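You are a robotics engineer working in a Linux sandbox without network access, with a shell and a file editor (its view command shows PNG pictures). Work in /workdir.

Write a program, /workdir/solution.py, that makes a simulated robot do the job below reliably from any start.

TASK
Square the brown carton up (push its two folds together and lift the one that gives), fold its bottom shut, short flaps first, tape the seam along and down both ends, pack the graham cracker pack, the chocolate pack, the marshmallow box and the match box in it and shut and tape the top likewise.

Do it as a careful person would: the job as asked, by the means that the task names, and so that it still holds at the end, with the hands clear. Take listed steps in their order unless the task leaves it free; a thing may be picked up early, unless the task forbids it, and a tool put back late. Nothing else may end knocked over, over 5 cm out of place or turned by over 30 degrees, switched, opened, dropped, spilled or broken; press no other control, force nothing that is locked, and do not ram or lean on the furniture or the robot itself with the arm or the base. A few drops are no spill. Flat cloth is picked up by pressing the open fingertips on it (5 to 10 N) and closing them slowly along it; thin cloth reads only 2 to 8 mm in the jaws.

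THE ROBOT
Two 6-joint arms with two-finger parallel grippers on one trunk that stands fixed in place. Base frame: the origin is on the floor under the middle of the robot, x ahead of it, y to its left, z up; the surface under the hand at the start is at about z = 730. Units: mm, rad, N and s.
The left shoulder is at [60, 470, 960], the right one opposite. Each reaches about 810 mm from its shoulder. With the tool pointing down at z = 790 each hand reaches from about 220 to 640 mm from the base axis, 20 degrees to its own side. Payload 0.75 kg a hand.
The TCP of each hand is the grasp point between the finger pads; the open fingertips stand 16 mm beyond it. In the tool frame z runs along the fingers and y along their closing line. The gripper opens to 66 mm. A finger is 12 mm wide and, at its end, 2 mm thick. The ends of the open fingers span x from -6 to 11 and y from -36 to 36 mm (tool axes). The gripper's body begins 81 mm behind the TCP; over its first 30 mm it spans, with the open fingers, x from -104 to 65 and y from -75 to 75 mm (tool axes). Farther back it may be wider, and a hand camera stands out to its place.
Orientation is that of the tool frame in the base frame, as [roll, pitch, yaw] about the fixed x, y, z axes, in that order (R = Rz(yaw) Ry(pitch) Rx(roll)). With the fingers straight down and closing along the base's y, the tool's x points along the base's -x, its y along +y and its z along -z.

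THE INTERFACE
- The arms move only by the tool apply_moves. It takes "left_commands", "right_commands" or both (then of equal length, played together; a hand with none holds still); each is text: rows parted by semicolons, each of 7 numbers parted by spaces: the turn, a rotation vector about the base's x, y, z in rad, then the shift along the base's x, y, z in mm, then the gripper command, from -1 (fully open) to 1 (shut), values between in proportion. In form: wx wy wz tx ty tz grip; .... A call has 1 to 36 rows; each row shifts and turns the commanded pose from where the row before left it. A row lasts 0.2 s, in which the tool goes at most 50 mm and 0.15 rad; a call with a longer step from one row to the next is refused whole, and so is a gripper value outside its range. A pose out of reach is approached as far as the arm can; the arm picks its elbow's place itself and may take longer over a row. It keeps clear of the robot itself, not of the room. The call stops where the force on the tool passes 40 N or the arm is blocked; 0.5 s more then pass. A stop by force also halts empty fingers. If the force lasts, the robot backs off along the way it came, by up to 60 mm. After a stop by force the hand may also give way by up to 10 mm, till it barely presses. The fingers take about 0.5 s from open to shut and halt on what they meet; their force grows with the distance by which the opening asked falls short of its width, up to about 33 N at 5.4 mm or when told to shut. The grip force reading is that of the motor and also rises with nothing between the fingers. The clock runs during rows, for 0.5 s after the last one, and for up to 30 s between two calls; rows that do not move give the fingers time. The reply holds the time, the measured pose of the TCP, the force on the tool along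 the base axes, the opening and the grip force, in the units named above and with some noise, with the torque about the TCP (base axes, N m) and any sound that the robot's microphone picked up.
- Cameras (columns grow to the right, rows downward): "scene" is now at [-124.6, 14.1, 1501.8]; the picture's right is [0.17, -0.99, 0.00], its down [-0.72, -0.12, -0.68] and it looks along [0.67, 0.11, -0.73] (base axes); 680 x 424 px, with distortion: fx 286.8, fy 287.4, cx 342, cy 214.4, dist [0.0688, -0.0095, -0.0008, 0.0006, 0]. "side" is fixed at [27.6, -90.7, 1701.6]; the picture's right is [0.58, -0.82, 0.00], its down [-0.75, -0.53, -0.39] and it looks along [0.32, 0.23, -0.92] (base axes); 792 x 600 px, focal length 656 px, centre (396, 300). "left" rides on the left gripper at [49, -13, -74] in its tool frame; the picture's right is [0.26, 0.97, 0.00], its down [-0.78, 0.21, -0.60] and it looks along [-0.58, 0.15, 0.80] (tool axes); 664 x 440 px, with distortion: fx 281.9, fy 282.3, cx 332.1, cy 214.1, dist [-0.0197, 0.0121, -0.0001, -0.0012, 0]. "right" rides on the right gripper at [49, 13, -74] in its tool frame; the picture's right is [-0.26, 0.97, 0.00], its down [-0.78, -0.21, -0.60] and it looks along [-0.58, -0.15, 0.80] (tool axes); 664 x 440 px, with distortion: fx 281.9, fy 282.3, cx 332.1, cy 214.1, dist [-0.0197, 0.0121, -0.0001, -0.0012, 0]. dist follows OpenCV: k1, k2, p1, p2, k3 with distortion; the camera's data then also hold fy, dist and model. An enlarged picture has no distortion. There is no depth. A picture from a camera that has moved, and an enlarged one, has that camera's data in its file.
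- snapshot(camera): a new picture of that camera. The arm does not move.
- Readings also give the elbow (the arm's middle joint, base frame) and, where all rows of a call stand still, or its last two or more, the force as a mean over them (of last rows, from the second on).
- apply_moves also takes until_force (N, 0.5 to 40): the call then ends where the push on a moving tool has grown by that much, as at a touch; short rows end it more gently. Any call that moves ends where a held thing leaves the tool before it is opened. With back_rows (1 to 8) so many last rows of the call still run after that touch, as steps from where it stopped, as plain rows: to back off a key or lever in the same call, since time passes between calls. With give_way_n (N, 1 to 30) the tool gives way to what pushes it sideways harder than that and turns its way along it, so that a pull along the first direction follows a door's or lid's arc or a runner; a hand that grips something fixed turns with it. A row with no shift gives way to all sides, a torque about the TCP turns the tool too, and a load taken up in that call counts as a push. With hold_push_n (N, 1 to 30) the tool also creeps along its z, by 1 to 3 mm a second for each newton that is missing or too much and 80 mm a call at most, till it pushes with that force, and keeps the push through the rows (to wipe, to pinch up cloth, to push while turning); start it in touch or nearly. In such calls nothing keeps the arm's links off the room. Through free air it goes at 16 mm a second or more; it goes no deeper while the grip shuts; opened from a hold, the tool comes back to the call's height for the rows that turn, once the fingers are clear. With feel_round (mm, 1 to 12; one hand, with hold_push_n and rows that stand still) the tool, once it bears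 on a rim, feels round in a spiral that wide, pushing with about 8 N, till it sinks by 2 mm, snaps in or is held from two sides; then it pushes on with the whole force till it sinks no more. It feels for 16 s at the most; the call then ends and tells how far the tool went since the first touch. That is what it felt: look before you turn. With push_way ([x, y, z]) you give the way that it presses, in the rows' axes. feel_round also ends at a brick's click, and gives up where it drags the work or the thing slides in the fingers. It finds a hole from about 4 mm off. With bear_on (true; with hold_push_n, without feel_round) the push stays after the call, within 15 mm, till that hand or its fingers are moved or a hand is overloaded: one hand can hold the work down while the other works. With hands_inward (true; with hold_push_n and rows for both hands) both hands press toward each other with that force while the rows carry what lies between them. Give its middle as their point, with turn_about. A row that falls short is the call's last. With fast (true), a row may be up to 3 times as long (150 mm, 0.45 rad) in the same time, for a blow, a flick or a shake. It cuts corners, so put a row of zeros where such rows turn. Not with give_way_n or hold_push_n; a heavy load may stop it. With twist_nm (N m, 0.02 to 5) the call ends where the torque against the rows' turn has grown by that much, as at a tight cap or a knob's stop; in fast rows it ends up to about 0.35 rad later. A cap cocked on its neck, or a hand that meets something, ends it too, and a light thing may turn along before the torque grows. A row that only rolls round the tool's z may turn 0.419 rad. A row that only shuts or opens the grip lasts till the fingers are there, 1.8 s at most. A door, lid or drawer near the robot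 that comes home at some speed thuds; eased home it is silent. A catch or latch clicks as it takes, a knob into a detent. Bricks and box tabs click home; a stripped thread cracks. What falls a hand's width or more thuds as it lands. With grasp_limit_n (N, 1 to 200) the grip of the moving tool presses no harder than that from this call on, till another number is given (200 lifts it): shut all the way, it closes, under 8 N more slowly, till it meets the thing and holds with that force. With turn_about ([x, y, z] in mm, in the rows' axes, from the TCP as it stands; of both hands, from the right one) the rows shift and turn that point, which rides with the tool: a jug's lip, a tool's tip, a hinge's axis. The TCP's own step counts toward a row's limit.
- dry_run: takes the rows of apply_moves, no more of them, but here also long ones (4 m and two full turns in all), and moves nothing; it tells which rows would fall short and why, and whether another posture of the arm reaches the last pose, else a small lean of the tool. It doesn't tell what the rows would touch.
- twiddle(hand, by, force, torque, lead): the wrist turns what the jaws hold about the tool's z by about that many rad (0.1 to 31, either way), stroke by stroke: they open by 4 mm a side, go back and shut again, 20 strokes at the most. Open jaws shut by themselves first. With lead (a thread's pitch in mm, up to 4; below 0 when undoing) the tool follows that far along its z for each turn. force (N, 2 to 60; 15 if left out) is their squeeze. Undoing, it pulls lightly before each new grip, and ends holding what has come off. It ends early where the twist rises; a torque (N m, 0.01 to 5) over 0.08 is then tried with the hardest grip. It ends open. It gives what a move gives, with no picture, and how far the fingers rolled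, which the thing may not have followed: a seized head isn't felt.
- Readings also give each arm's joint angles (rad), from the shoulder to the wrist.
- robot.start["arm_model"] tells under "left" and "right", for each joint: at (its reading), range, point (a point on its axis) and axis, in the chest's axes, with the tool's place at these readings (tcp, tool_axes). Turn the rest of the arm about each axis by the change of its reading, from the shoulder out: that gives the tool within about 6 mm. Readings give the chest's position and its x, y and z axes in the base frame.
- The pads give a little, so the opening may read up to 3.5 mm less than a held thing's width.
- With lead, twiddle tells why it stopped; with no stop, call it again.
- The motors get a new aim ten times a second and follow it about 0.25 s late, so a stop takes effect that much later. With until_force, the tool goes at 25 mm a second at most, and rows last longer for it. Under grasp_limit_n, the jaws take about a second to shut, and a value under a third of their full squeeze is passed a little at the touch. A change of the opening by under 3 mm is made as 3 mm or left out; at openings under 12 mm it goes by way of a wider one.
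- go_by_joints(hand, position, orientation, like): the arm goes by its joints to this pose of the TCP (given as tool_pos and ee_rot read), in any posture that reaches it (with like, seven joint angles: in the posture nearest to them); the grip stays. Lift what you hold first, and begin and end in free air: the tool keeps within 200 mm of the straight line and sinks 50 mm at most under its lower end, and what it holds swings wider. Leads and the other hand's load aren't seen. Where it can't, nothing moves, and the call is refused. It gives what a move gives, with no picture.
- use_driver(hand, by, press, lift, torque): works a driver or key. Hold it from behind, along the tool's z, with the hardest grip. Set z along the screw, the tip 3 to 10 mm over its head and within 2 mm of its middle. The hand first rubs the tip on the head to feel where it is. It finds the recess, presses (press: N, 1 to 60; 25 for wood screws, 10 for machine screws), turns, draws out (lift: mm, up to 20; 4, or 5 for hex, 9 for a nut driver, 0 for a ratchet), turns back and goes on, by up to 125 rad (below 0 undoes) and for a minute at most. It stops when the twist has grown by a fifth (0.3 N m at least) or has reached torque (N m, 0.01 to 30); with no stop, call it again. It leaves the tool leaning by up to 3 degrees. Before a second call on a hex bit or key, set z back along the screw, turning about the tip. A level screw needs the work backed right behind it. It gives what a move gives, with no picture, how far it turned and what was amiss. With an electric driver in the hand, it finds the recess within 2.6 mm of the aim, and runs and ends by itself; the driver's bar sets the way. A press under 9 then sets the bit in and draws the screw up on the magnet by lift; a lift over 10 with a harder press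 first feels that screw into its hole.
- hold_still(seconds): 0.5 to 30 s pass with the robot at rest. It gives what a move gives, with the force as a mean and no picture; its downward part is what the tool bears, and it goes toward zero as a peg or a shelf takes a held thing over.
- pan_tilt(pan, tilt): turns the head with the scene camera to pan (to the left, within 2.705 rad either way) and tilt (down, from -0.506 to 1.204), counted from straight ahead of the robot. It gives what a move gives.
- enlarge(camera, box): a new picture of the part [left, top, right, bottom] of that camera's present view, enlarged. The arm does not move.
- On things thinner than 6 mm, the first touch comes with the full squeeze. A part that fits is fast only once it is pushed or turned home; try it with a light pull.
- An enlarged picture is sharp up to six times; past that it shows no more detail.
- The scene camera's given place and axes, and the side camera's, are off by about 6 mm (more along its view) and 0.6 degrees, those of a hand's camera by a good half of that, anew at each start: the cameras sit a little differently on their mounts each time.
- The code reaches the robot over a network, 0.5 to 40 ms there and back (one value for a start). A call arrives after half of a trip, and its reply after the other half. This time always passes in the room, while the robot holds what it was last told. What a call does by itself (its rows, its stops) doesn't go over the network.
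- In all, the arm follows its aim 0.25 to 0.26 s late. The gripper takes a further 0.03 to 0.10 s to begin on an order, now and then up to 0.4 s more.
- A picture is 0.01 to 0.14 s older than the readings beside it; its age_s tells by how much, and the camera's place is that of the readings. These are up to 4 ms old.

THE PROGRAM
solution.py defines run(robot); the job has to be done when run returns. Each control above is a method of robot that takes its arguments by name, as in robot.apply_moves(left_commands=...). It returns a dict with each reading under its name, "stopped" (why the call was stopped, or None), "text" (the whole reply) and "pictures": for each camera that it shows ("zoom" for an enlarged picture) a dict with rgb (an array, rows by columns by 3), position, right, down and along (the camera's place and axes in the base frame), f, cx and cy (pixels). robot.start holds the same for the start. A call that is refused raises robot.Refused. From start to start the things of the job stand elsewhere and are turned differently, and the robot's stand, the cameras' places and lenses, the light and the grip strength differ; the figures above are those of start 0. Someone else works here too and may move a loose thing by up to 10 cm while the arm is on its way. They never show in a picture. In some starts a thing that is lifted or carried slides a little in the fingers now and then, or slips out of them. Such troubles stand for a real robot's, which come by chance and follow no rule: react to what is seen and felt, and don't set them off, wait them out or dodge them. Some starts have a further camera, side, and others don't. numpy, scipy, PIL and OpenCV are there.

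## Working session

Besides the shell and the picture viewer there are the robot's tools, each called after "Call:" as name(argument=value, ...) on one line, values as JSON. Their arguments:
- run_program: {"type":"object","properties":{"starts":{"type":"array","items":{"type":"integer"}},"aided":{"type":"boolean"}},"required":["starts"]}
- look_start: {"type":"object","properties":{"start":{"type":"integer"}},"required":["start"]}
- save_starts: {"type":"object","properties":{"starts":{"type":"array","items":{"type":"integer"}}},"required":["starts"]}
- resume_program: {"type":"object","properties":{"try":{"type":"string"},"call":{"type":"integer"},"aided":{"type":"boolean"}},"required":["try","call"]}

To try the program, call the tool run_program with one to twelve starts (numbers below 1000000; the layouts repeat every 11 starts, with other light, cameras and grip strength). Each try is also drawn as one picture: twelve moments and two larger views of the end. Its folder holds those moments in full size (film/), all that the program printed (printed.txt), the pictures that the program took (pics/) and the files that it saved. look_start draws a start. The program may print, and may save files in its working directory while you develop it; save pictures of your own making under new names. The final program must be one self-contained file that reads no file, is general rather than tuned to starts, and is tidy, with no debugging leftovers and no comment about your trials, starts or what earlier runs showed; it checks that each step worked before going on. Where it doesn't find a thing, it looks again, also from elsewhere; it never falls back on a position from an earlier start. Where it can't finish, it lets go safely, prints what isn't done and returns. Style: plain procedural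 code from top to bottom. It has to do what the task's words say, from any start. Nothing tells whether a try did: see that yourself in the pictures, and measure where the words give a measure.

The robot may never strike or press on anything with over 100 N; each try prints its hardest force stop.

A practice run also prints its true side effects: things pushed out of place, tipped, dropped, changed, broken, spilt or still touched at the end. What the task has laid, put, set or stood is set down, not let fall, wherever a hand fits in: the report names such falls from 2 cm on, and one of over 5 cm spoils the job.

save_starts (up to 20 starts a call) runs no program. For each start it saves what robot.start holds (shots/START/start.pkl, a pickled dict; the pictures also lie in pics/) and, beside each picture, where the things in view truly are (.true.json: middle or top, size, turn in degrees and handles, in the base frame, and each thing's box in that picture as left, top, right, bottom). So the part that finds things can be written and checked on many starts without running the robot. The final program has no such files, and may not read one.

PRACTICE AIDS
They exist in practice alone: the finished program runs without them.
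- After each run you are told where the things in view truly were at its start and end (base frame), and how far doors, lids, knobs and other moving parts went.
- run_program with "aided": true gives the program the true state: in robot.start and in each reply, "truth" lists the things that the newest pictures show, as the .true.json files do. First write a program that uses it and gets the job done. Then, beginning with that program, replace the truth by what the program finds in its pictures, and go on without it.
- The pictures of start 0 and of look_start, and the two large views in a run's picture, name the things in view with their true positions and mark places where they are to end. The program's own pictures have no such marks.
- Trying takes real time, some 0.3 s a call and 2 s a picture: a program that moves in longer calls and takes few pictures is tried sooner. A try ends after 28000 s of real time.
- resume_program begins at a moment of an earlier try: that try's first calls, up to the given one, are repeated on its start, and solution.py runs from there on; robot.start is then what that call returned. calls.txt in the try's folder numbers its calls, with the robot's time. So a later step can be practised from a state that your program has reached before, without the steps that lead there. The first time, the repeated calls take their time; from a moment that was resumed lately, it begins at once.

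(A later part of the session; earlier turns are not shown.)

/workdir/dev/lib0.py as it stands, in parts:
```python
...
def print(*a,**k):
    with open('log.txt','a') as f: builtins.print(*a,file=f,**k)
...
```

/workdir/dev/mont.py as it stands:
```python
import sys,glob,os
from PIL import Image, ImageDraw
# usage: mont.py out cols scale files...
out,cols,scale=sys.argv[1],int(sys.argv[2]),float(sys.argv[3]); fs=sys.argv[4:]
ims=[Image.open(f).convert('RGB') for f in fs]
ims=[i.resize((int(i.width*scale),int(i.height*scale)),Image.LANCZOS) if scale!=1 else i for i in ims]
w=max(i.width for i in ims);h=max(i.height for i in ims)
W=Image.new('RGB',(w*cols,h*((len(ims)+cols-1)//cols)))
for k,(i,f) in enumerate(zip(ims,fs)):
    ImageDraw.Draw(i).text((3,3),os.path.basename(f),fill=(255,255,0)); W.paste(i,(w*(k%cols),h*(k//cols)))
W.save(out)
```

```bash
cd /workdir; cat dev/dbg.py dev/mk.sh dev/last.sh dev/mock.py
```

```text
# ---- dev only
import builtins, pickle, time
np.set_printoptions(precision=1, suppress=True, linewidth=200)
def log(*a):
    with open('log.txt','a') as f: builtins.print(*a,file=f)
def rep(h,tag=''):
    r=state['reading']; p,R=tip_pose(h); a,Ra=aim(h)
    log(f"{tag} {h[0]} tip{p} err{p-a} F{force(h)} gap{gap(h)}", r.get('stopped') or '')

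def text():
    for l in state['reading'].get('text','').split('\n'):
        if l and not l.startswith(('t:','left','right','chest','head','stops so')): log('   TEXT',l[:200])
def qs(h): log('  q',h,np.round(joints(h),2).tolist())
def dsnap(c):
    r=state['robot'].snapshot(camera=c); state['last']=r; return r['pictures'][c]
def dproj(c,P):
    P=np.asarray(P,float)-c['position']; x=P@c['right']/(P@c['along']); y=P@c['down']/(P@c['along'])
    return np.stack([c['cx']+c['f']*x,c['cy']+c.get('fy',c['f'])*y],-1)
def truth(name):
    for t in state.get('last',state['robot'].start).get('truth',[]):
        if t['name']==name: return t
def brief(tag=''):
    o=[]
    for t in state['last'].get('truth',[]):
        n=t['name'].replace('brown carton','')
        if n=='': o.append(f"C{[int(v) for v in t['centre']]} yaw{t['yaw']:g} tilt{t['tilt']:g}")
        elif 'now' in t and (abs(t['now'])>2 or 'wall' in n) and 'back wall' not in n and 'right wall' not in n: o.append(f"{''.join(w[0] for w in n.split())}={t['now']:.0f}")
        elif 'gun' in n and 'now' not in t: o.append(f"gun{[int(v) for v in t['centre']]} yaw{t['yaw']:g} tilt{t['tilt']:g}")
    log('   T',tag,' '.join(o))
def dlook(P=(400,-60,830),w=300,cam='scene',tag=''):
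    if cam in HANDS or 'cam'+cam not in state: state['cam'+cam]=state['robot'].start['pictures'][cam] if cam in state['robot'].start.get('pictures',{}) and cam not in HANDS else dsnap(cam)
    c=state['cam'+cam]; u,v=dproj(c,P); H,W=c['rgb'].shape[:2]; h=w*H/W
    u=np.clip(u,w/2,W-w/2); v=np.clip(v,h/2,H-h/2)
    r=state['robot'].enlarge(camera=cam,box=[int(b) for b in (u-w/2,v-h/2,u+w/2,v+h/2)]); state['last']=r; brief(tag); return r['pictures']['zoom']
def near(h,p,z,y):
    best=None
    for s in (1,-1):
        R=frame(z,s*np.asarray(y)); q=posture(h,(p,R))
        if q is None: continue
        c=abs(q[5])
        if best is None or c<best[0]: best=(c,R)
    return best[1]

CAM_AT={'left':vec(49,-13,-74),'right':vec(49,13,-74)}
CAM_ALONG={'left':unit(vec(-.58,.15,.80)),'right':unit(vec(-.58,-.15,.80))}
def peek(h,P,way,dist=220,w=300,tag='',step=30):
    """hand camera looks at P along way; picks the roll nearest in joint space"""
    way=unit(way); best=None; a=CAM_ALONG[h]; A=frame(a,Y)
    for roll in range(0,360,15):
        R=frame(way,Z if abs(way[2])<.9 else X)@turn(Z,roll)@A.T; p=P-dist*way-R@CAM_AT[h]
        if min((p+R@vec(x,y,z))[2] for x in(-104,65) for y in (-75,75) for z in(-81,-140))<790: continue
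        q=inverse(h,p,R,None)
        if q is None: continue
        c=np.abs(q-state[h]['q']).sum()
        if best is None or c<best[0]: best=(c,q)
    if best is None: return log('peek out of reach',tag)
    p,R=forward(h,best[1]); swing(**{h:(p+TIP*R[:,2],R)}); return dlook(P,w,h,tag)

def MOCK(): return type(state['robot']).__name__=='Rb'
_send=send
def send(rows,**o):
    ok=_send(rows,**o); text()
    for h in rows:
        if np.linalg.norm(tip(h)-aim(h)[0])>25: log('   ASTRAY',h,tip(h),tip(h)-aim(h)[0])
    return ok

def note(r): log('   STOP',r['stopped'],[l[:160] for l in r['text'].split('\n') if 'reach' in l])
def peek2(h,P,way,dist=220,w=300,tag=''):
    state[h]['gap']=66; return peek(h,P,way,dist,w,tag)
def lag(h,tag=''):
    p,R=tip_pose(h); p=p-TIP*R[:,2]; sp,sR=state[h]['sent']
    log(tag,'q',np.round(joints(h),2).tolist(),'cmd-meas mrad',np.round(1000*(with_play(h)-joints(h))).astype(int).tolist(),'aim-meas',np.round(1000*(state[h]['q']-joints(h))).astype(int).tolist(),'mm',np.round(sp-p),'F',np.round(force(h)))
def find_true(name):
    for cam in ('scene','right','left'):
        dsnap(cam)
        if truth(name): return truth(name)
#!/bin/bash
cd /workdir; cat dev/kin.py dev/core.py dev/dbg.py "$@" > solution.py; python3 -m py_compile solution.py
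#!/bin/bash
# usage: last.sh cols scale pattern ; env W N M R A(=first picture number)
cd /workdir; R=${R:-$(ls -d runs/* | sort | tail -1)}; echo $R
cat $R/log.txt 2>/dev/null | cut -c1-${W:-170} | tail -${N:-200}
F=$(ls $R/pics/*.png 2>/dev/null | grep -v /000_ | awk -F/ -v a=${A:-0} '{split($NF,x,"_"); if (x[1]+0>=a) print}' | grep -E "${3:-zoom}" | tail -${M:-24}); [ -n "$F" ] && python3 dev/mont.py pics/m.png ${1:-3} ${2:-0.7} $F; true
import sys,pickle,json,glob,os,numpy as np,traceback
st=int(sys.argv[1]) if len(sys.argv)>1 else 10
os.makedirs('/tmp/mock',exist_ok=True); os.chdir('/tmp/mock')
if os.path.exists('log.txt'): os.remove('log.txt')
G={}; exec(compile(open('/workdir/solution.py').read(),'solution.py','exec'),G)
start=pickle.load(open(f'/workdir/shots/{st}/start.pkl','rb'))
T={}
for f in glob.glob(f'/workdir/shots/{st}/pics/*.true.json'):
    for t in json.load(open(f))['things']: T[t['name']]=t
if 'red tape gun' not in T: T['red tape gun']=dict(name='red tape gun',centre=[474,-416,759],yaw=10,tilt=0)
start['truth']=list(T.values())
class Rb:
    class Refused(Exception): pass
    def __init__(s): s.start=start; s.r=dict(start); s.r['stopped']=None; s.r['text']=''; s.n=0
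    def apply_moves(s,**k):
        s.n+=1
        for h in('left','right'):
            if h+'_commands' in k:
                A=np.array([[float(x) for x in r.split()] for r in k[h+'_commands'].split(';')])
                if np.linalg.norm(A[:,3:6],axis=1).max()>50 or np.linalg.norm(A[:,:3],axis=1).max()>.15: print('ROW TOO LONG',np.linalg.norm(A[:,3:6],axis=1).max(),np.linalg.norm(A[:,:3],axis=1).max(),traceback.extract_stack()[2:5])
                q=G['state'][h]['q']; p,R=G['forward'](h,q); p=p.copy(); p[2]=max(p[2],731-16*R[2,2])
                s.r[h+'_tool_pos']=list(p); s.r[h+'_ee_rot']=list(G['Rotation'].from_matrix(R).as_euler('xyz'))
                s.r[h+'_joint angles']=list(np.insert(q*G['JOINT_SIGN'][h],2,0)); s.r[h+'_finger_gap']=G['state'][h]['gap']
        s.r['t']=round(s.r['t']+.5+.2*len(A),1); return dict(s.r)
    def enlarge(s,camera,box): r=dict(s.r); r['pictures']={'zoom':start['pictures'][camera]}; return r
    def __getattr__(s,n): return lambda **k: dict(s.r)
rb=Rb(); G['run'](rb); print('mock ok',rb.n,'calls',rb.r['t'],'s')
if len(sys.argv)>2: print(open('log.txt').read())
```

```bash
cd /workdir; for f in dev/sq.py dev/up.py dev/fold.py dev/e14.py dev/e16.py dev/gn2.py dev/e26.py; do echo "#### $f"; cat $f; done
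```

```text
#### dev/sq.py
def table_touch(*hands):
    todo=list(hands)
    for k in range(12):
        move(**{h:(aim(h)[0]-2*Z,aim(h)[1]) for h in todo})
        todo=[h for h in todo if tip(h)[2]-aim(h)[0][2]<4]
        if not todo: break
def edge_frame(d,lean):
    R=frame(leaning(d,lean),np.cross(Z,d))
    return R if R[:,0]@d>0 else R@np.diag([-1,-1,1])
def ang():
    dsnap('scene'); t=truth('brown carton left wall') or truth('brown carton right wall'); return t['now'] if t else 180-truth('brown carton back wall')['now']
def carton():
    t=truth('brown carton'); C=vec(*t['centre'][:2],TABLE); e=turn(Z,t['yaw'])@X; return C,e,np.cross(Z,e)
def drag(C,yaw,C2,yaw2):
    def poses(t,z):
        c=C+(C2-C)*t; e=turn(Z,yaw+(yaw2-yaw)*t)@X
        return {'left':(c-70*e+z*Z,edge_frame(-Y,18)),'right':(c+215*e+z*Z,edge_frame(Y,18))}
    jaws(0,0); swing(**poses(0,140)); move(**poses(0,35),step=20); move(**poses(0,9),step=6)
    ts=np.linspace(0,1,5)[1:]
    move(**{h:[poses(t,9)[h] for t in ts] for h in HANDS},step=12); move(**poses(1,25),step=8); move(**poses(1,130)); dlook(tag='dragged')
def square():
    C,e,n=carton(); L=C-115*e; F=C+275*e
    RL=edge_frame(e,18); RR=near('right',F+30*Z,leaning(-e,25),e); oR=-33*RR[:,1]*np.sign(RR[:,1]@e)
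    jaws(0,66)
    swing(left=(L-13*e+130*Z,RL),right=(F+oR+16*e+130*Z,RR)); move(left=(L-13*e+12*Z,RL),right=(F+oR+16*e+12*Z,RR)); settle(*HANDS)
    table_touch(*HANDS); zr=tip('right')[2]-oR[2]
    go('right',(F+oR+12*e+(zr-TABLE+10)*Z,RR),step=5); settle('right',within=0.6)
    for k in range(12):
        shift('right',-2.5*e)
        if (tip('right')-aim('right')[0])@e>3.5: break
    P0=tip('right'); log('contact',P0-oR,zr); H=P0-160*e-5.6*Z
    def arc(th,s): a=np.radians(th); return H+(160-s)*(np.cos(a)*e+np.sin(a)*Z)
    pl=aim('left')[0]
    move(left=[(pl+9*e,RL),(pl+16*e,RL)],right=[(arc(4,12),RR),(arc(8,22),RR)],step=3)
    move(left=[(pl+15*e,RL),(pl+12*e,RL)],right=[(arc(14,20),RR),(arc(22,16),RR)],step=4); rep('right'); rep('left'); log(ang())
    RL2=edge_frame(e,26)
    move(left=(pl+3*Z+6*e,RL2),right=(arc(30,12),RR),step=10); rep('left')
    go('right',[(arc(th,s),RR) for th,s in ((40,11),(50,10),(60,9),(70,7),(77,6))],step=8); rep('right'); rep('left'); dlook(tag='77')
    pl,RL=aim('left'); go('left',[(pl-6*e+5*Z,RL),(pl+60*Z-25*e,RL)],step=6); go('left',(pl+230*Z-160*e,RL),step=25); dlook(tag='left away')
    go('right',[(arc(th,6),RR) for th in (85,95,105,113,121)],step=8); rep('right'); dlook(tag='121')
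    p=arc(124,0); p[2]=H[2]+113-6; go('right',(p,RR),step=6); rep('right'); dlook(tag='135')
    shift('right',120*Z,25); dlook(tag='rest')
#### dev/up.py
def hang(C,e,n,theta,goal=vec(375,-70,0),skew=45):
    a=np.radians(theta); g=vec(80*np.cos(a),-95,80*np.sin(a)+2)
    c0=C+80*np.cos(a)*e+(80*np.sin(a)+3)*Z; P0=c0+turn(Z,np.degrees(np.arctan2(e[1],e[0])))@g; hinge=P0+45*n
    yaw0=np.degrees(np.arctan2(e[1],e[0])); yaw1=-180-skew
    K=lambda yaw,pitch: turn(Z,yaw)@turn(X,-pitch)
    def at(t,yaw,pitch,clear,T):
        c=c0+(goal-c0)*t; p=np.radians(pitch); c[2]=TABLE+131*np.sin(p)+82*np.cos(p)+clear
        return c+K(yaw,pitch)@g,K(yaw,pitch)@T
    def stages(T):
        out=[(P0,K(yaw0,25)@T),(hinge+K(yaw0,25)@vec(0,-45,0),K(yaw0,25)@T),at(0,yaw0,25,30,T)]
        for t in np.linspace(0,1,7)[1:]: out.append(at(t,yaw0+(-135-yaw0)*t*t,25+65*t,35,T))
        for t in np.linspace(0,1,7)[1:]: out.append(at(1,-135+(yaw1+135)*t,90,35-10*t,T))
        return out
    best=None
    for s in (1,-1):
        T=frame(Y,s*Z); st=stages(T); first=(P0-65*n+8*Z,st[0][1]); q=posture('right',first)
        pl=None if q is None else plan({'right':st},20,{'right':q})
        if pl and (best is None or np.abs(np.array(pl['right'])[:,5]).max()<best[0]): best=np.abs(np.array(pl['right'])[:,5]).max(),st,first,T
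    _,st,first,T=best
    jaws(right=56); swing(right=(first[0]+120*Z-40*Y,first[1])); go('right',first); go('right',st[0],step=15); settle('right')
    state['right']['gap']=0; go('right',st[1],step=6); jaws(right=0); rep('right')
    go('right',st[2],step=12)
    go('right',st[3:],step=20); rep('right')
    go('right',at(1,yaw1,90,2,T),step=6); rep('right')
    jaws(right=40); shift('right',70*Z); shift('right',-150*Y+30*Z)
#### dev/fold.py
def box_now():
    dsnap('scene'); t=truth('brown carton inside')
    if MOCK(): return vec(375,-70,TABLE),turn(Z,-45)@X
    s=turn(Z,t['yaw'])@X
    return vec(*t['top'][:2],TABLE),s*np.sign(s[0])
def push_frame(u,lean,cam_down=True):
    R=frame(leaning(u,lean),np.cross(Z,u))
    return R if (R[2,0]<0)==cam_down else R@np.diag([-1,-1,1])
def short_arc(B,s,hz,phi,r=55,off=0,lean=48):
    a=np.radians(phi); out={}
    for h,u in (('right',-s),('left',s)):
        d=np.sin(a)*u+np.cos(a)*Z; nrm=-np.cos(a)*u+np.sin(a)*Z; R=push_frame(u,lean)
        out[h]=(B-113*u+hz*Z+r*d+(2+off+5.5*abs(R[:,0]@nrm))*nrm,R)
    return out
def many(poses): return {h:[p[h] for p in poses] for h in HANDS}
def side_frame(toward,lean,cam_down=True):
    return push_frame(unit(toward),lean,cam_down)
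def support(R,nrm): return 5.5*abs(R[:,0]@nrm)+2*abs(R[:,1]@nrm)
def long_arc(B,s,hz,phi,RR,r=62,off=0,along=(0,0)):
    w=np.cross(Z,s); a=np.radians(phi); out={}
    for (h,u),al in zip((('left',-w),('right',w)),along):
        d=np.sin(a)*u+np.cos(a)*Z; nrm=-np.cos(a)*u+np.sin(a)*Z; R=RR[h]
        out[h]=(B+al*s-81.5*u+hz*Z+r*d+(2+off+support(R,nrm))*nrm,R)
    return out
def yaw_box(B,s,B2,skew2,hz=182):
    y0=np.degrees(np.arctan2(s[1],s[0])); out=[]
    def at(t,dz):
        K=turn(Z,y0+(-skew2-y0)*t); return B+(B2-B)*t+K@vec(0,-81.5,hz+50+dz),K@DOWN
    jaws(right=50); swing(right=at(0,90)); go('right',at(0,0),step=15); settle('right'); jaws(right=0)
    go('right',[at(0,25),at(.5,28),at(1,25)],step=15); go('right',at(1,0),step=6); rep('right'); jaws(right=40); shift('right',70*Z)
def fold_long(B,s,hz):
    w=np.cross(Z,s); L=lambda tag='': dlook((400,-70,900),240,tag=tag)
    RR={'left':side_frame(-w+0.3*s,48),'right':side_frame(w-0.2*s,48)}
    A=lambda *a,**k: long_arc(B,s,hz,*a,RR,**k)
    state['left']['gap']=state['right']['gap']=0
    swing(**{h:(p+70*Z,R) for h,(p,R) in A(0,off=18).items()}); move(**A(0,off=14)); settle(*HANDS)
    move(**many([A(0,off=-5)]+[A(ph,off=-6) for ph in (15,30,45,60,75,90)]),step=8); rep('left'); rep('right'); L()
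    state['robot'].hold_still(seconds=10)
    move(**many([A(ph) for ph in (80,60,40)]),step=15); move(**{h:(aim(h)[0]+40*Z+60*sg*w,aim(h)[1]) for h,sg in zip(HANDS,(1,-1))}); L('held')
def hold_pose(B,s,hz,along,up,lean=50,skew=40):
    d=turn(Z,-skew)@s; R=push_frame(d,lean)
    return B+along*s+(hz+2+up+5.5*np.sin(np.radians(lean)))*Z,R
#### dev/e14.py
def run(robot):
    begin(robot); th=ang() if not MOCK() else 90; C,e,n=carton(); log(th)
    if MOCK(): C=vec(396,-20,730)
    hang(C,e,n,th)
    B,s=box_now(); log(B,s); L=lambda tag='': dlook((400,-70,900),240,tag=tag); A=lambda *a,**k: short_arc(B,s,178,*a,**k)
    jaws(0,0); swing(**{h:(p+50*Z,R) for h,(p,R) in A(0,off=14).items()}); move(**A(0,off=12)); settle(*HANDS); L()
    for ph in (15,30,50,70,90,105,118):
        move(**many([A(ph-7),A(ph)]),step=8); rep('left',ph); rep('right'); L()
    for hold in (0.5,10,30):
        robot.hold_still(seconds=hold)
        move(**many([A(ph) for ph in (100,80,60,40,25)]),step=15); L('held %g'%hold)
        if hold<30: move(**many([A(ph) for ph in (40,60,80,100,118)]),step=12)
#### dev/e16.py
def run(robot):
    begin(robot); B,s=box_now(); log(B,s); w=np.cross(Z,s); L=lambda tag='': dlook((400,-70,900),240,tag=tag)
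    A=lambda *a,**k: short_arc(B,s,178,*a,**k)
    if MOCK(): swing(**A(50))
    move(**A(60,r=45,lean=32),step=12)
    for ph in (90,120,135,150,165):
        move(**many([A(ph-15,r=42,lean=32),A(ph,r=42,lean=32 if ph<140 else 25)]),step=6); rep('left',ph); rep('right'); L()
    robot.hold_still(seconds=12)
    move(**many([A(ph,r=42,lean=32) for ph in (140,120,100,80,60)]),step=10); L('held')
    move(**{h:(aim(h)[0]+90*Z,aim(h)[1]) for h in HANDS})
    RR={'left':side_frame(-w-0.7*s*-1,45),'right':side_frame(w,45)}
    A=lambda *a,**k: long_arc(B,s,182,*a,RR,**k)
    swing(**{h:(p+70*Z,R) for h,(p,R) in A(0,off=18).items()}); move(**A(0,off=14)); settle(*HANDS)
    for ph in (15,30,45,60,75,90,97):
        move(**many([A(ph-7),A(ph)]),step=6); rep('left',ph); rep('right'); L()
        if not MOCK() and truth('brown carton front bottom flap')['now']<ph-20: return
    robot.hold_still(seconds=10)
    move(**many([A(ph) for ph in (80,60,40,25)]),step=15); L('held')
#### dev/gn2.py
from scipy.optimize import least_squares
ROLLER=vec(141.5,-50.5,0)
def gatt(yaw,pitch,roll=90): return turn(Z,yaw)@turn(Y,pitch)@turn(X,roll)
def set_grip(x0,lean,flip=False,z0=-24):
    Rt=turn(Y,lean)@DOWN@(np.diag([-1,-1,1]) if flip else np.eye(3))   # tool in gun axes
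    state['inhand']=state['nominal']=(Rt.T@(ROLLER-vec(x0,-18,z0)),Rt.T)
def gp(ro,G):
    r,T=state['inhand']; R=G@T.T; return ro-R@r,R
def gun_read():
    p,R=tip_pose('right'); r,T=state['inhand']; return p+R@r,R@T
def gun_true():
    G0=gun_read()[1]
    t=truth('red tape gun')
    if MOCK() or not t: return gun_read()
    c=vec(*t['centre']); d=vec(*t['handles'][0])-c
    def res(v):
        G=Rotation.from_rotvec(v).as_matrix()@G0
        return np.r_[G@vec(-94,-18,0)-d,1.0*(np.degrees(np.arccos(G[2,2]))-t['tilt']),np.hypot(*G[:2,0])*(np.degrees(wrap(np.arctan2(G[1,0],G[0,0])-np.radians(t['yaw'])))),v*2]
    G=Rotation.from_rotvec(least_squares(res,np.zeros(3)).x).as_matrix()@G0
    return c+G@ROLLER,G
def calibrate(use=True):
    find_true('red tape gun'); p,R=tip_pose('right'); ro,G=gun_true(); r0,T0=state['nominal']
    if use: state['inhand']=(R.T@(ro-p),R.T@G)
    log('inhand (gun axes) roller off',T0.T@(R.T@(ro-p)-r0),'turn',np.degrees(rotvec(T0.T@R.T@G)))
def on_nose(xy,G):
    c=abs(G[2,2]); return gp(vec(*xy[:2],TABLE+29*c+12*np.sqrt(1-c*c)),G)
def take_gun(c,yaw):
    Rg=turn(Z,yaw); ro=c+Rg@ROLLER; P,R=gp(ro,Rg)
    state['right']['gap']=50; swing(right=(P-130*R[:,2],R))
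    go('right',(P-50*R[:,2],R)); go('right',(P,R),step=10); settle('right')
    jaws(right=0); rep('right'); calibrate(False)
    go('right',[on_nose(ro+t*vec(-20,40,0),gatt(yaw-(yaw+10)*t,40*t,90*t)) for t in np.linspace(0.1,1,10)],step=15); rep('right'); qs('right'); calibrate(False)
    return ro+vec(-20,40,0)
#### dev/e26.py
GUN_AT=(vec(480,-450,759),60)
def turn_gun(c,yaw,c2,yaw2):
    set_grip(-60,0,z0=-16)
    def at(t,dz=0):
        Rg=turn(Z,yaw+(yaw2-yaw)*t); p,R=gp(c+(c2-c)*t+Rg@ROLLER,Rg); return p+dz*Z,R
    state['right']['gap']=50; travel('right',at(0,120)); go('right',at(0,45)); go('right',at(0),step=10); settle('right'); jaws(right=0)
    go('right',[at(t,1) for t in np.linspace(0,1,7)[1:]],step=12); settle('right'); jaws(right=50); go('right',at(1,110))
def lift_gun(skew):
    c,yaw=GUN_AT; set_grip(-50,-36,z0=-12); Rg=turn(Z,yaw); ro=c+Rg@ROLLER; P,R=gp(ro,Rg)
    state['right']['gap']=50; travel('right',(P+90*Z,R)); go('right',(P+35*Z,R)); go('right',(P,R),step=10); settle('right'); jaws(right=0); rep('right'); calibrate(False)
    go('right',[on_nose(ro,gatt(yaw-(yaw+10)*t,55*t,90*t)) for t in np.linspace(0,1,11)[1:]],step=15); qs('right'); calibrate(False)
    return ro
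def run(robot):
    begin(robot); B,s=box_now(); skew=25; swing(left=(vec(300,250,1080),DOWN))
    yaw_box(B,s,vec(372,-105,730),skew); state['bulk']=(vec(372,-105,730),turn(Z,-skew)@X,vec(120,86,265))
    turn_gun(vec(474,-416,759),10,*GUN_AT); B,s=box_now() if not MOCK() else (vec(372,-105,730),turn(Z,-skew)@X); log(B,s); t=find_true('red tape gun'); log(t and (t['centre'],t['yaw']))
    travel('right',(B-130*np.cross(Z,s)+310*Z,side_frame(np.cross(Z,s)-.2*s,48))); fold_long(B,s,182); state['bulk']=(B,s,vec(120,86,190))
    state['left']['gap']=66; swing(left=hold_pose(B,s,182,-45,75)); go('left',hold_pose(B,s,182,-45,-26),step=8); dlook((400,-70,900),240,tag='hold')
    ro=lift_gun(skew); W=B+117*s+184*Z; w=np.cross(Z,s)
    P=lambda out,dz,pitch,side=0: gp(W+out*s+dz*Z+side*w,gatt(-skew,pitch))
    go('right',[gp(vec(*ro[:2],800),gatt(-10,60)),P(20,0,80,-180),P(25,25,90,-80),P(25,25,95)],step=20); settle('right',within=2); calibrate(); lag('right')
    dlook(W+100*Z,200); dlook(W,600,'left'); dlook(W,600,'right')
```

View /workdir/start0/pics/000_scene.png

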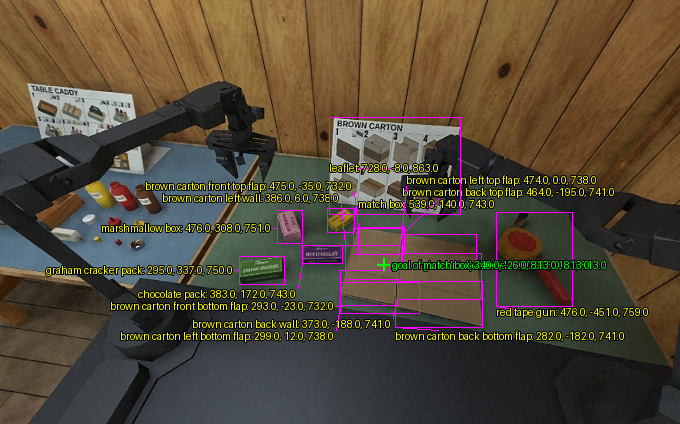

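```bash
cd /workdir; python3 - <<'E'
import json,glob
for f in sorted(glob.glob('shots/10/pics/*scene.true.json')):
    d=json.load(open(f))
    for t in d['things']: print(t)
E
sed -n 140,160p runs/057_start10/calls.txt | cut -c1-200; ls runs/058_start10; cat runs/058_start10/log.txt | cut -c1-170; cat dev/e21.py dev/e23.py
```

```text
{'name': 'brown carton', 'centre': [460.0, 10.0, 732.0], 'size': [230.0, 101.0, 4.0], 'yaw': -90.0, 'tilt': 0, 'foot_top_z': [730.0, 733.0]}
{'name': 'graham cracker pack', 'centre': [320.0, 268.0, 750.0], 'size': [125.0, 55.0, 40.0], 'yaw': 77.0, 'tilt': 0, 'foot_top_z': [730.0, 770.0], 'box': [258, 259, 307, 296]}
{'name': 'brown carton inside', 'top': [415.0, 10.0, 813.0], 'size': [218.0, 148.0], 'yaw': -90.0}
{'name': 'chocolate pack', 'centre': [426.0, 298.0, 743.0], 'size': [125.0, 50.0, 26.0], 'yaw': 97.0, 'tilt': 0, 'foot_top_z': [730.0, 756.0], 'box': [262, 240, 305, 258]}
{'name': 'marshmallow box', 'centre': [516.0, 245.0, 751.0], 'size': [105.0, 56.0, 42.0], 'yaw': -89.0, 'tilt': 0, 'foot_top_z': [730.0, 772.0], 'box': [289, 217, 324, 240]}
{'name': 'match box', 'centre': [670.0, 260.0, 743.0], 'size': [85.0, 48.0, 26.0], 'yaw': 36.0, 'tilt': 0, 'foot_top_z': [730.0, 756.0], 'box': [303, 188, 324, 210]}
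{'name': 'brown carton front bottom flap', 'centre': [369.0, 10.0, 732.0], 'handles': [[336.0, 47.0, 732.0]], 'moves': 'turns', 'axis': [0.0, 1.0, 0.0], 'pivot': [409.0, 10.0, 732.0], 'now': 0.0, 'shut_open': [90.0, 0.0], 'box': [333, 269, 412, 296]}
{'name': 'brown carton left bottom flap', 'centre': [373.0, 45.0, 738.0], 'handles': [[340.0, 19.0, 739.0]], 'moves': 'turns', 'axis': [0.0, -1.0, 0.03], 'pivot': [413.0, 45.0, 738.0], 'now': 0.0, 'shut_open': [90.0, 0.0], 'box': [333, 260, 389, 290]}
{'name': 'brown carton back bottom flap', 'centre': [369.0, -150.0, 741.0], 'handles': [[336.0, -187.0, 741.0]], 'moves': 'turns', 'axis': [0.0, -1.0, 0.0], 'pivot': [409.0, -150.0, 741.0], 'now': 0.0, 'shut_open': [90.0, 0.0], 'box': [389, 267, 473, 303]}
{'name': 'brown carton left wall', 'centre': [460.0, 45.0, 738.0], 'moves': 'turns', 'axis': [-1.0, 0.0, 0.0], 'pivot': [460.0, -35.0, 739.0], 'now': 2.0, 'shut_open': [90.0, 0.0], 'box': [337, 237, 391, 266]}
{'name': 'brown carton back wall', 'centre': [460.0, -150.0, 741.0], 'moves': 'turns', 'axis': [-1.0, 0.0, 0.0], 'pivot': [460.0, -265.0, 739.0], 'now': 178.0, 'shut_open': [90.0, 0.0], 'box': [389, 240, 471, 278]}
{'name': 'brown carton right bottom flap', 'centre': [373.0, -185.0, 735.0], 'handles': [[340.0, -159.0, 734.0]], 'moves': 'turns', 'axis': [0.0, 1.0, -0.03], 'pivot': [413.0, -185.0, 735.0], 'now': -0.0, 'shut_open': [90.0, 0.0]}
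{'name': 'brown carton left top flap', 'centre': [547.0, 45.0, 738.0], 'handles': [[580.0, 45.0, 738.0]], 'moves': 'turns', 'axis': [0.0, 1.0, -0.03], 'pivot': [507.0, 45.0, 738.0], 'now': 0.0, 'shut_open': [90.0, 0.0], 'box': [343, 220, 391, 242]}
{'name': 'brown carton front top flap', 'centre': [551.0, 10.0, 732.0], 'handles': [[584.0, 10.0, 732.0]], 'moves': 'turns', 'axis': [0.0, -1.0, 0.0], 'pivot': [511.0, 10.0, 732.0], 'now': 0.0, 'shut_open': [90.0, 0.0], 'box': [390, 225, 393, 241]}
{'name': 'brown carton back top flap', 'centre': [551.0, -150.0, 741.0], 'handles': [[584.0, -150.0, 741.0]], 'moves': 'turns', 'axis': [0.0, 1.0, 0.0], 'pivot': [511.0, -150.0, 741.0], 'now': 0.0, 'shut_open': [90.0, 0.0], 'box': [392, 223, 464, 249]}
140 224.3 s enlarge
141 225.6 s apply_moves
142 226.3 s go_by_joints
143 227.1 s go_by_joints
144 227.1 s snapshot
145 229.0 s apply_moves
146 230.3 s apply_moves
147 236.4 s apply_moves
148 238.1 s apply_moves
149 238.8 s apply_moves
150 239.6 s apply_moves
151 240.5 s apply_moves
152 243.0 s apply_moves
153 244.5 s apply_moves
154 246.3 s apply_moves
155 247.4 s apply_moves
156 249.1 s apply_moves
157 249.8 s go_by_joints
158 250.6 s go_by_joints
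159 253.1 s apply_moves
160 254.6 s apply_moves
calls.txt
film
film.png
log.txt
pics
printed.txt
solution.py
 r tip[ 339.6 -179.7  961. ] err[ 2.  -0.9 -1. ] F[0.7 0.  7.5] gap2.7 
   STOP stopped in row 6 (right hand): the force on the tool passed its limit at 43 N (the readings are from after the stop); the commanded pose is now the measured one [
[392. -92. 730.] [ 1.  -0.2 -0. ]
([481.0, -450.0, 759.0], 60.0)
 l tip[398.1 -75.9 931.4] err[ 1.7 -2.9 19.3] F[-1.9  2.2 11.5] gap0.0 
 r tip[ 390.3 -106.7  924.6] err[ 2.7  4.3 12.6] F[ 0.7 -1.2 13.1] gap0.0 
   T  C[398, -22, 861] yaw168 tilt90 fbf=90 bbf=90 lbf=90 rbf=90 lw=90 btf=5
   T held C[398, -20, 861] yaw168 tilt90 bbf=53 fbf=53 lbf=88 rbf=88 lw=90 ftf=2
   ASTRAY left [349.4 -88.9 919.1] [ 1.2 -7.1 26.9]
   T hold C[393, -26, 861] yaw170 tilt90 rbf=93 fbf=90 bbf=51 lbf=90 lw=90
 r tip[ 470.5 -505.3  747.3] err[-0.1 -3.   0.3] F[1.7 0.3 1.1] gap21.9 
inhand (gun axes) roller off [1.6 1.9 0.3] turn [-0.  -0.2 -0.8]
  q right [-0.04, 0.27, 2.06, 1.53, 0.86, 0.22]
inhand (gun axes) roller off [  3.7 -10.5  16.6] turn [-2.2 -4.1 -0.7]
inhand (gun axes) roller off [ 6.  -1.8 10.9] turn [ 0.4 -3.1  0.2]
 q [0.37, 0.49, 0.9, 0.72, 1.13, 2.33] cmd-meas mrad [1, -58, -24, 14, -1, -6] aim-meas [-2, 2, -5, 3, 3, -10] mm [-11.  -2.  46.] F [-0. -0. -6.]
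   T  C[393, -26, 861] yaw170 tilt90 rbf=93 fbf=90 bbf=51 gun[582, -152, 1069] yaw-171 tilt87 lbf=92 lw=90
   T  C[393, -26, 861] yaw170 tilt90 rbf=93 fbf=90 bbf=51 gun[582, -152, 1069] yaw-171 tilt87 lbf=92 lw=90
   T  C[393, -26, 861] yaw170 tilt90 rbf=93 fbf=90 bbf=51 gun[582, -152, 1069] yaw-171 tilt87 lbf=92 lw=90
def run(robot):
    begin(robot); B,s=vec(401,-80,730),turn(Z,-5)@X; w=np.cross(Z,s); W=B+117*s+184*Z
    def L(tag='',cam=None):
        dlook((400,-80,900),260,'side') if cam=='side' else dlook((400,-80,900),200,'scene') if cam else dsnap('scene')
        ro,G=gun_true(); r=ro-W; log(tag,'roller %.0f %.0f %.0f'%(r@s,r@w,r[2]),'pitch %.0f'%np.degrees(np.arctan2(-G[2,0],G[:,0]@s)),'tq',state['reading']['right_ft_torque'][1],'gap',gap('right'))
    global brief; brief=lambda t='':0
    P=lambda out,dz,pitch,side=0: gp(W+out*s+dz*Z+side*w,gatt(-5,pitch))
    if MOCK(): swing(left=hold_pose(B,s,182,-45,0))
    go('left',hold_pose(B,s,182,-45,-26),step=6)
    set_grip(-78,24); ro=take_gun(vec(474,-416,759),10); dlook(ro+60*Z,170)
    go('right',[gp(vec(*ro[:2],860),gatt(-10,70)),P(30,40,100,-150),P(30,20,110),P(24,-55,110)],step=20); settle('right',within=2); calibrate()
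    go('right',P(20,-55,110),step=8); settle('right',within=2); L('free',1)
    for o in (0,-12): go('right',P(o,-55,110),step=4); L('press')
    for z in (-45,-35,-25,-15,-5): go('right',P(-12,z,110),step=4); L('up')
    go('right',[P(20,-8,110),P(20,22,100),P(-3,22,90)],step=8); settle('right',within=2); calibrate(); L('above')
    go('right',[P(-3,2,90),P(-30,2,85)],step=4); L('top')
    go('right',P(-30,25,85),step=8); shift('left',60*Z); go('left',(vec(330,200,1050),aim('left')[1])); x=-35
    for side in (26,20,14,-26,-20,-14):
        go('right',P(x,22,80,side),step=8); settle('right',within=2); go('right',[P(x,2,80,side),P(x-27,2,80,side)],step=4); L('side%d'%side); x-=27; go('right',P(x,22,80,side),step=8)
    L('','side')
    go('right',[P(x,22,70),P(x,2,70),P(-232,2,60),P(-232,22,60),P(-262,22,40),P(-262,0,22)],step=6); settle('right',within=2); calibrate()
    H=lambda up: hold_pose(B,s,182,30,up,lean=55,skew=80)
    swing(left=H(70)); go('left',H(5)); go('left',H(-26),step=6); go('right',P(-258,-2,22),step=4); settle('right',within=2); L('free')
    go('right',P(-226,-2,22),step=4); L('pressed')
    for z in (-12,-22,-32,-42,-52,-62): go('right',P(-226,z,22),step=4); L('down')
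    go('right',[P(-262,-55,22),P(-262,0,35)],step=6); L('off');  go('right',[P(-262,60,45),P(-262,60,60,-120)],step=12); L('away',1)
def run(robot):
    begin(robot); B,s=vec(401,-80,730),turn(Z,-5)@X; w=np.cross(Z,s); W=B+117*s+184*Z
    global brief,text; brief=lambda t='':0
    heard=[]
    def text():
        for l in state['reading'].get('text','').split('\n'):
            if l.startswith('heard'): heard.append(l[7:])
    def L(tag='',cam=None,always=True):
        dlook((400,-80,900),260,'side') if cam=='side' else dlook((400,-80,900),200,'scene') if cam else dsnap('scene')
        ro,G=gun_true(); r=ro-W
        if always or heard: log(tag,'roller %.0f %.0f %.0f'%(r@s,r@w,r[2]),'pitch %.0f'%np.degrees(np.arctan2(-G[2,0],G[:,0]@s)),'tq',state['reading']['right_ft_torque'][1],'gap',gap('right'),heard)
        heard.clear()
    P=lambda out,dz,pitch,side=0: gp(W+out*s+dz*Z+side*w,gatt(-5,pitch))
    set_grip(-54,0,z0=-19)
    if MOCK(): swing(left=hold_pose(B,s,182,-45,0),right=P(30,-45,90))
    go('left',hold_pose(B,s,182,-45,-26),step=6); calibrate()
    go('right',P(20,-55,97),step=8); settle('right',within=2); calibrate(); go('right',P(20,-55,97),step=8); settle('right',within=2); L('free')
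    for o,zs in ((5,range(-55,0,6)),(-4,range(-1,-60,-6)),(-20,range(-55,0,6))):
        go('right',P(o,zs[0],97),step=4); L('press%d'%o)
        for z in zs[1:]: go('right',P(o,z,97),step=4); L(' ',always=z==zs[-1] or z==zs[4])
    go('right',[P(20,-8,97),P(20,22,90),P(-8,22,80)],step=8); settle('right',within=2); calibrate(); L('above')
    go('right',P(-8,2,80),step=4); L('down'); go('right',P(-8,30,80),step=8); L('static',1)
    go('right',[P(-8,2,80),P(-45,2,80)],step=4); L('top')
    go('right',P(-45,25,80),step=8); shift('left',60*Z); go('left',(vec(330,250,1050),aim('left')[1])); x=-62; L('','side')
    for side in (26,19,12,-26,-19,-12):
        go('right',P(x,22,80,side),step=8); settle('right',within=2); go('right',[P(x,2,80,side),P(x-20,2,80,side)],step=4); L('side%d'%side); x-=27.3; go('right',P(x,22,80,side),step=8)
    go('right',P(x,60,70,-150),step=12); L('','side')
    peek2('left',W-30*Z,vec(-.3,-.93,-.2),200,300)
```

View /workdir/runs/058_start10/film.png

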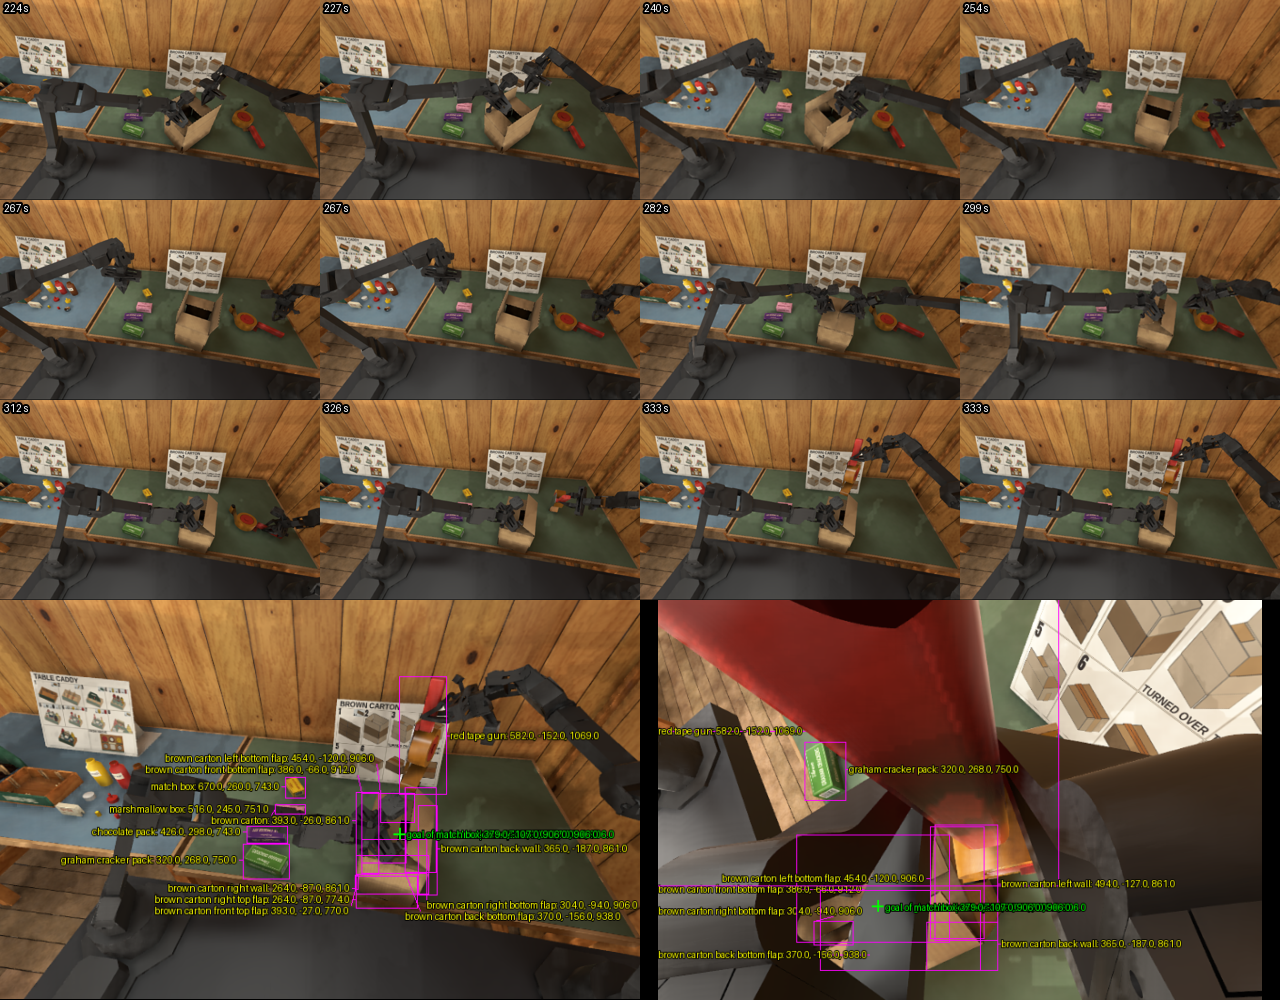

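```bash
cd /workdir; ls pics | head -50; cat runs/058_start10/printed.txt | head -40; ls runs/058_start10/film
```

```text
all_scene.png
lay.png
m.png
m2.png
00_224s.png
01_227s.png
02_240s.png
03_254s.png
04_267s.png
05_267s.png
06_282s.png
07_299s.png
08_312s.png
09_326s.png
10_333s.png
11_333s.png
```

```bash
cd /workdir; cat dev/geo.py dev/mont.py; ls runs/*/pics/*zoom* | wc -l; grep -l "gun" runs/0[0-2]*/solution.py | head; ls runs | head -70 | tr '\n' ' '
```

```text
import numpy as np, json, cv2
from PIL import Image
def cam(path):
    c=json.load(open(path.replace('.png','.json')))
    for k in('position','right','down','along'): c[k]=np.array(c[k])
    c['rgb']=np.array(Image.open(path).convert('RGB')); return c
def ray(c,uv):
    uv=np.asarray(uv,float).reshape(-1,2)
    K=np.array([[c['f'],0,c['cx']],[0,c.get('fy',c['f']),c['cy']],[0,0,1]])
    xy=cv2.undistortPoints(uv.reshape(-1,1,2),K,np.array(c.get('dist',[0]*5),float)).reshape(-1,2)
    return xy[:,:1]*c['right']+xy[:,1:]*c['down']+c['along']
def onz(c,uv,z):
    d=ray(c,uv); return c['position']+d*((z-c['position'][2])/d[:,2])[:,None]
def project(c,P):
    P=np.asarray(P,float).reshape(-1,3)-c['position']
    Q=np.stack([P@c['right'],P@c['down'],P@c['along']],-1)
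    K=np.array([[c['f'],0,c['cx']],[0,c.get('fy',c['f']),c['cy']],[0,0,1]])
    return cv2.projectPoints(Q,np.zeros(3),np.zeros(3),K,np.array(c.get('dist',[0]*5),float))[0].reshape(-1,2)
def ortho(c,cx,cy,yaw,w,h,z,s=3):
    a=np.radians(yaw); X,Y=np.meshgrid(np.arange(-w/2,w/2,1/s),-np.arange(-h/2,h/2,1/s))
    P=np.stack([cx+X*np.cos(a)-Y*np.sin(a),cy+X*np.sin(a)+Y*np.cos(a),X*0+z],-1)
    uv=project(c,P).reshape(X.shape+(2,)).astype(np.float32)
    im=cv2.remap(c['rgb'],uv[...,0],uv[...,1],cv2.INTER_LINEAR)
    for x in range(int(-w/2/20)*20,int(w/2),20):
        u=int((x+w/2)*s); im[:,u]=im[:,u]*0.7+70; cv2.putText(im,str(x),(u+2,10),0,0.35,(255,255,0))
    for y in range(int(-h/2/20)*20,int(h/2),20):
        v=int((-y+h/2)*s)
        if v<im.shape[0]: im[v]=im[v]*0.7+70; cv2.putText(im,str(y),(2,v-2),0,0.35,(255,255,0))
    return im
import sys,glob,os
from PIL import Image, ImageDraw
# usage: mont.py out cols scale files...
out,cols,scale=sys.argv[1],int(sys.argv[2]),float(sys.argv[3]); fs=sys.argv[4:]
ims=[Image.open(f).convert('RGB') for f in fs]
ims=[i.resize((int(i.width*scale),int(i.height*scale)),Image.LANCZOS) if scale!=1 else i for i in ims]
w=max(i.width for i in ims);h=max(i.height for i in ims)
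W=Image.new('RGB',(w*cols,h*((len(ims)+cols-1)//cols)))
for k,(i,f) in enumerate(zip(ims,fs)):
    ImageDraw.Draw(i).text((3,3),os.path.basename(f),fill=(255,255,0)); W.paste(i,(w*(k%cols),h*(k//cols)))
W.save(out)
630
runs/007_start0/solution.py
runs/008_start0/solution.py
runs/009_start0/solution.py
runs/010_start9/solution.py
runs/011_start9/solution.py
runs/012_start0/solution.py
runs/012_start5/solution.py
runs/012_start8/solution.py
runs/013_start10/solution.py
runs/014_start10/solution.py
002_start0 003_start0 004_start0 005_start0 006_start0 007_start0 008_start0 009_start0 010_start9 011_start9 012_start0 012_start5 012_start8 013_start10 014_start10 015_start10 016_start10 017_start10 018_start10 019_start10 020_start10 021_start10 022_start10 023_start10 024_start10 025_start10 026_start10 027_start10 028_start10 029_start10 030_start10 031_start10 032_start10 033_start10 034_start10 035_start10 036_start10 037_start10 038_start10 039_start10 040_start10 041_start10 042_start10 043_start10 044_start10 045_start10 046_start10 047_start10 048_start10 049_start10 050_start10 051_start10 052_start10 053_start10 054_start10 055_start10 056_start10 057_start10 058_start10 
```

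```bash
cd /workdir; ls runs/007_start0/pics | tr '\n' ' '; ls runs/008_start0/pics | tr '\n' ' '; ls runs/002_start0/pics | tr '\n' ' '; ls runs/058_start10/pics | tr '\n' ' '
```

```text
000_left.json 000_left.png 000_right.json 000_right.png 000_scene.json 000_scene.png 000_side.json 000_side.png 009_scene.json 009_scene.png 010_zoom.json 010_zoom.png 011_left.json 011_left.png 012_right.json 012_right.png 018_zoom.json 018_zoom.png 020_zoom.json 020_zoom.png 023_zoom.json 023_zoom.png 025_zoom.json 025_zoom.png 027_zoom.json 027_zoom.png 029_zoom.json 029_zoom.png 032_zoom.json 032_zoom.png 034_zoom.json 034_zoom.png 037_zoom.json 037_zoom.png 000_left.json 000_left.png 000_right.json 000_right.png 000_scene.json 000_scene.png 000_side.json 000_side.png 002_scene.json 002_scene.png 005_scene.json 005_scene.png 006_zoom.json 006_zoom.png 009_scene.json 009_scene.png 010_zoom.json 010_zoom.png 013_scene.json 013_scene.png 014_zoom.json 014_zoom.png 017_right.json 017_right.png 018_zoom.json 018_zoom.png 022_right.json 022_right.png 023_zoom.json 023_zoom.png 026_right.json 026_right.png 027_zoom.json 027_zoom.png 028_scene.json 028_scene.png 029_zoom.json 029_zoom.png 000_left.json 000_left.png 000_right.json 000_right.png 000_scene.json 000_scene.png 000_side.json 000_side.png 178_scene.json 178_scene.png 205_scene.json 205_scene.png 206_scene.json 206_scene.png 217_scene.json 217_scene.png 218_zoom.json 218_zoom.png 222_zoom.json 222_zoom.png 226_zoom.json 226_zoom.png 236_scene.json 236_scene.png 239_scene.json 239_scene.png 244_scene.json 244_scene.png 245_zoom.json 245_zoom.png 246_left.json 246_left.png 247_zoom.json 247_zoom.png 248_right.json 248_right.png 249_zoom.json 249_zoom.png 
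```

```bash
cd /workdir; python3 dev/mont.py pics/m.png 3 0.7 runs/008_start0/pics/{006,010,014,018,023,027}_zoom.png
```

```text
(no output)
```

View /workdir/pics/m.png

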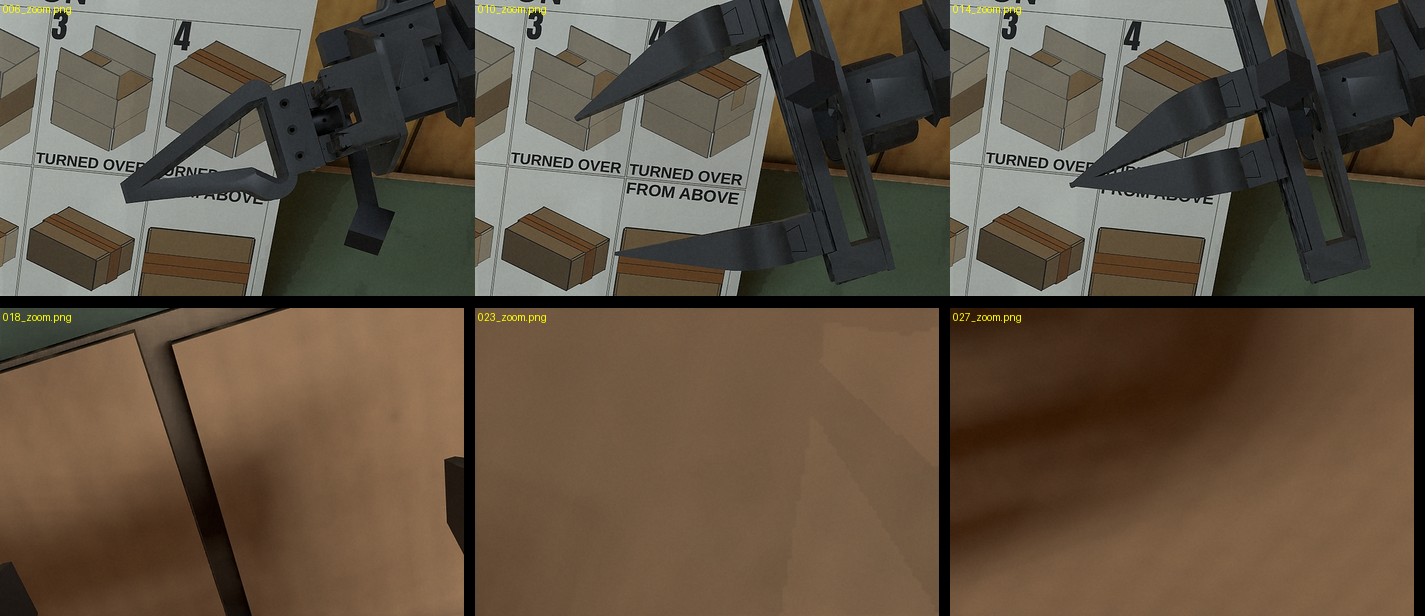

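```bash
cd /workdir; python3 - <<'E'
import sys; sys.path.insert(0,'dev')
from geo import *
import glob
im=Image.open('runs/008_start0/pics/010_zoom.png'); print(im.size)
a=im.crop((0,20,470,424)).resize((940,808),Image.LANCZOS)
for st in range(11):
    for f in glob.glob(f'shots/{st}/pics/*right.true.json'):
        d=json.load(open(f))
        for t in d['things']:
            if 'gun' in t['name']: print(st,t.get('box'),t['centre'],t['yaw'])
a.save('pics/m.png')
E
ls runs/0[23]*/pics/*zoom.png | awk -F/ '{print $2}' | uniq -c | tr '\n' ' '; grep -n "gun" dev/e[4-9].py dev/e1[0-3].py | cut -c1-160 | head -20
```

```text
(680, 423)
0 [-15, 146, 161, 272] [476.0, -451.0, 759.0] 14.0
1 [63, 156, 213, 283] [410.0, -370.0, 759.0] 13.0
3 [57, 212, 241, 344] [582.0, -378.0, 759.0] 32.0
6 [74, 172, 259, 288] [417.0, -351.0, 759.0] 33.0
      3 020_start10       3 021_start10      10 023_start10       1 024_start10      12 025_start10       1 026_start10       4 027_start10       8 028_start10      16 029_start10       8 030_start10      14 031_start10       1 032_start10       1 033_start10       8 034_start10       8 038_start10       1 039_start10 dev/e6.py:2:    begin(robot); go('left',(vec(330,330,1000),DOWN)); c,Rg=take_gun()
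dev/e6.py:4:    go('right',[gpose(vec(450,-300,850),turn(Y,90)),gpose(ro,G)],step=20); rep('right'); qs('right'); dlook(ro+100*Z,200); gun_in_tool(); dlook(ro+2
dev/e6.py:7:        go('right',gpose(ro,turn(Z,a)@G),step=30); dlook(ro+20*Z,50); gun_in_tool()
dev/e7.py:6:    ro,yaw=take_gun()
dev/e7.py:9:    dlook(roller_now()+60*Z,170); gun_in_tool(); dsnap('right'); dsnap('left'); dlook(roller_now(),120,'left')
dev/e7.py:12:    dlook(roller_now(),160,'left'); gun_in_tool()
dev/e7.py:15:        dlook(roller_now(),300,'left'); gun_in_tool()
```

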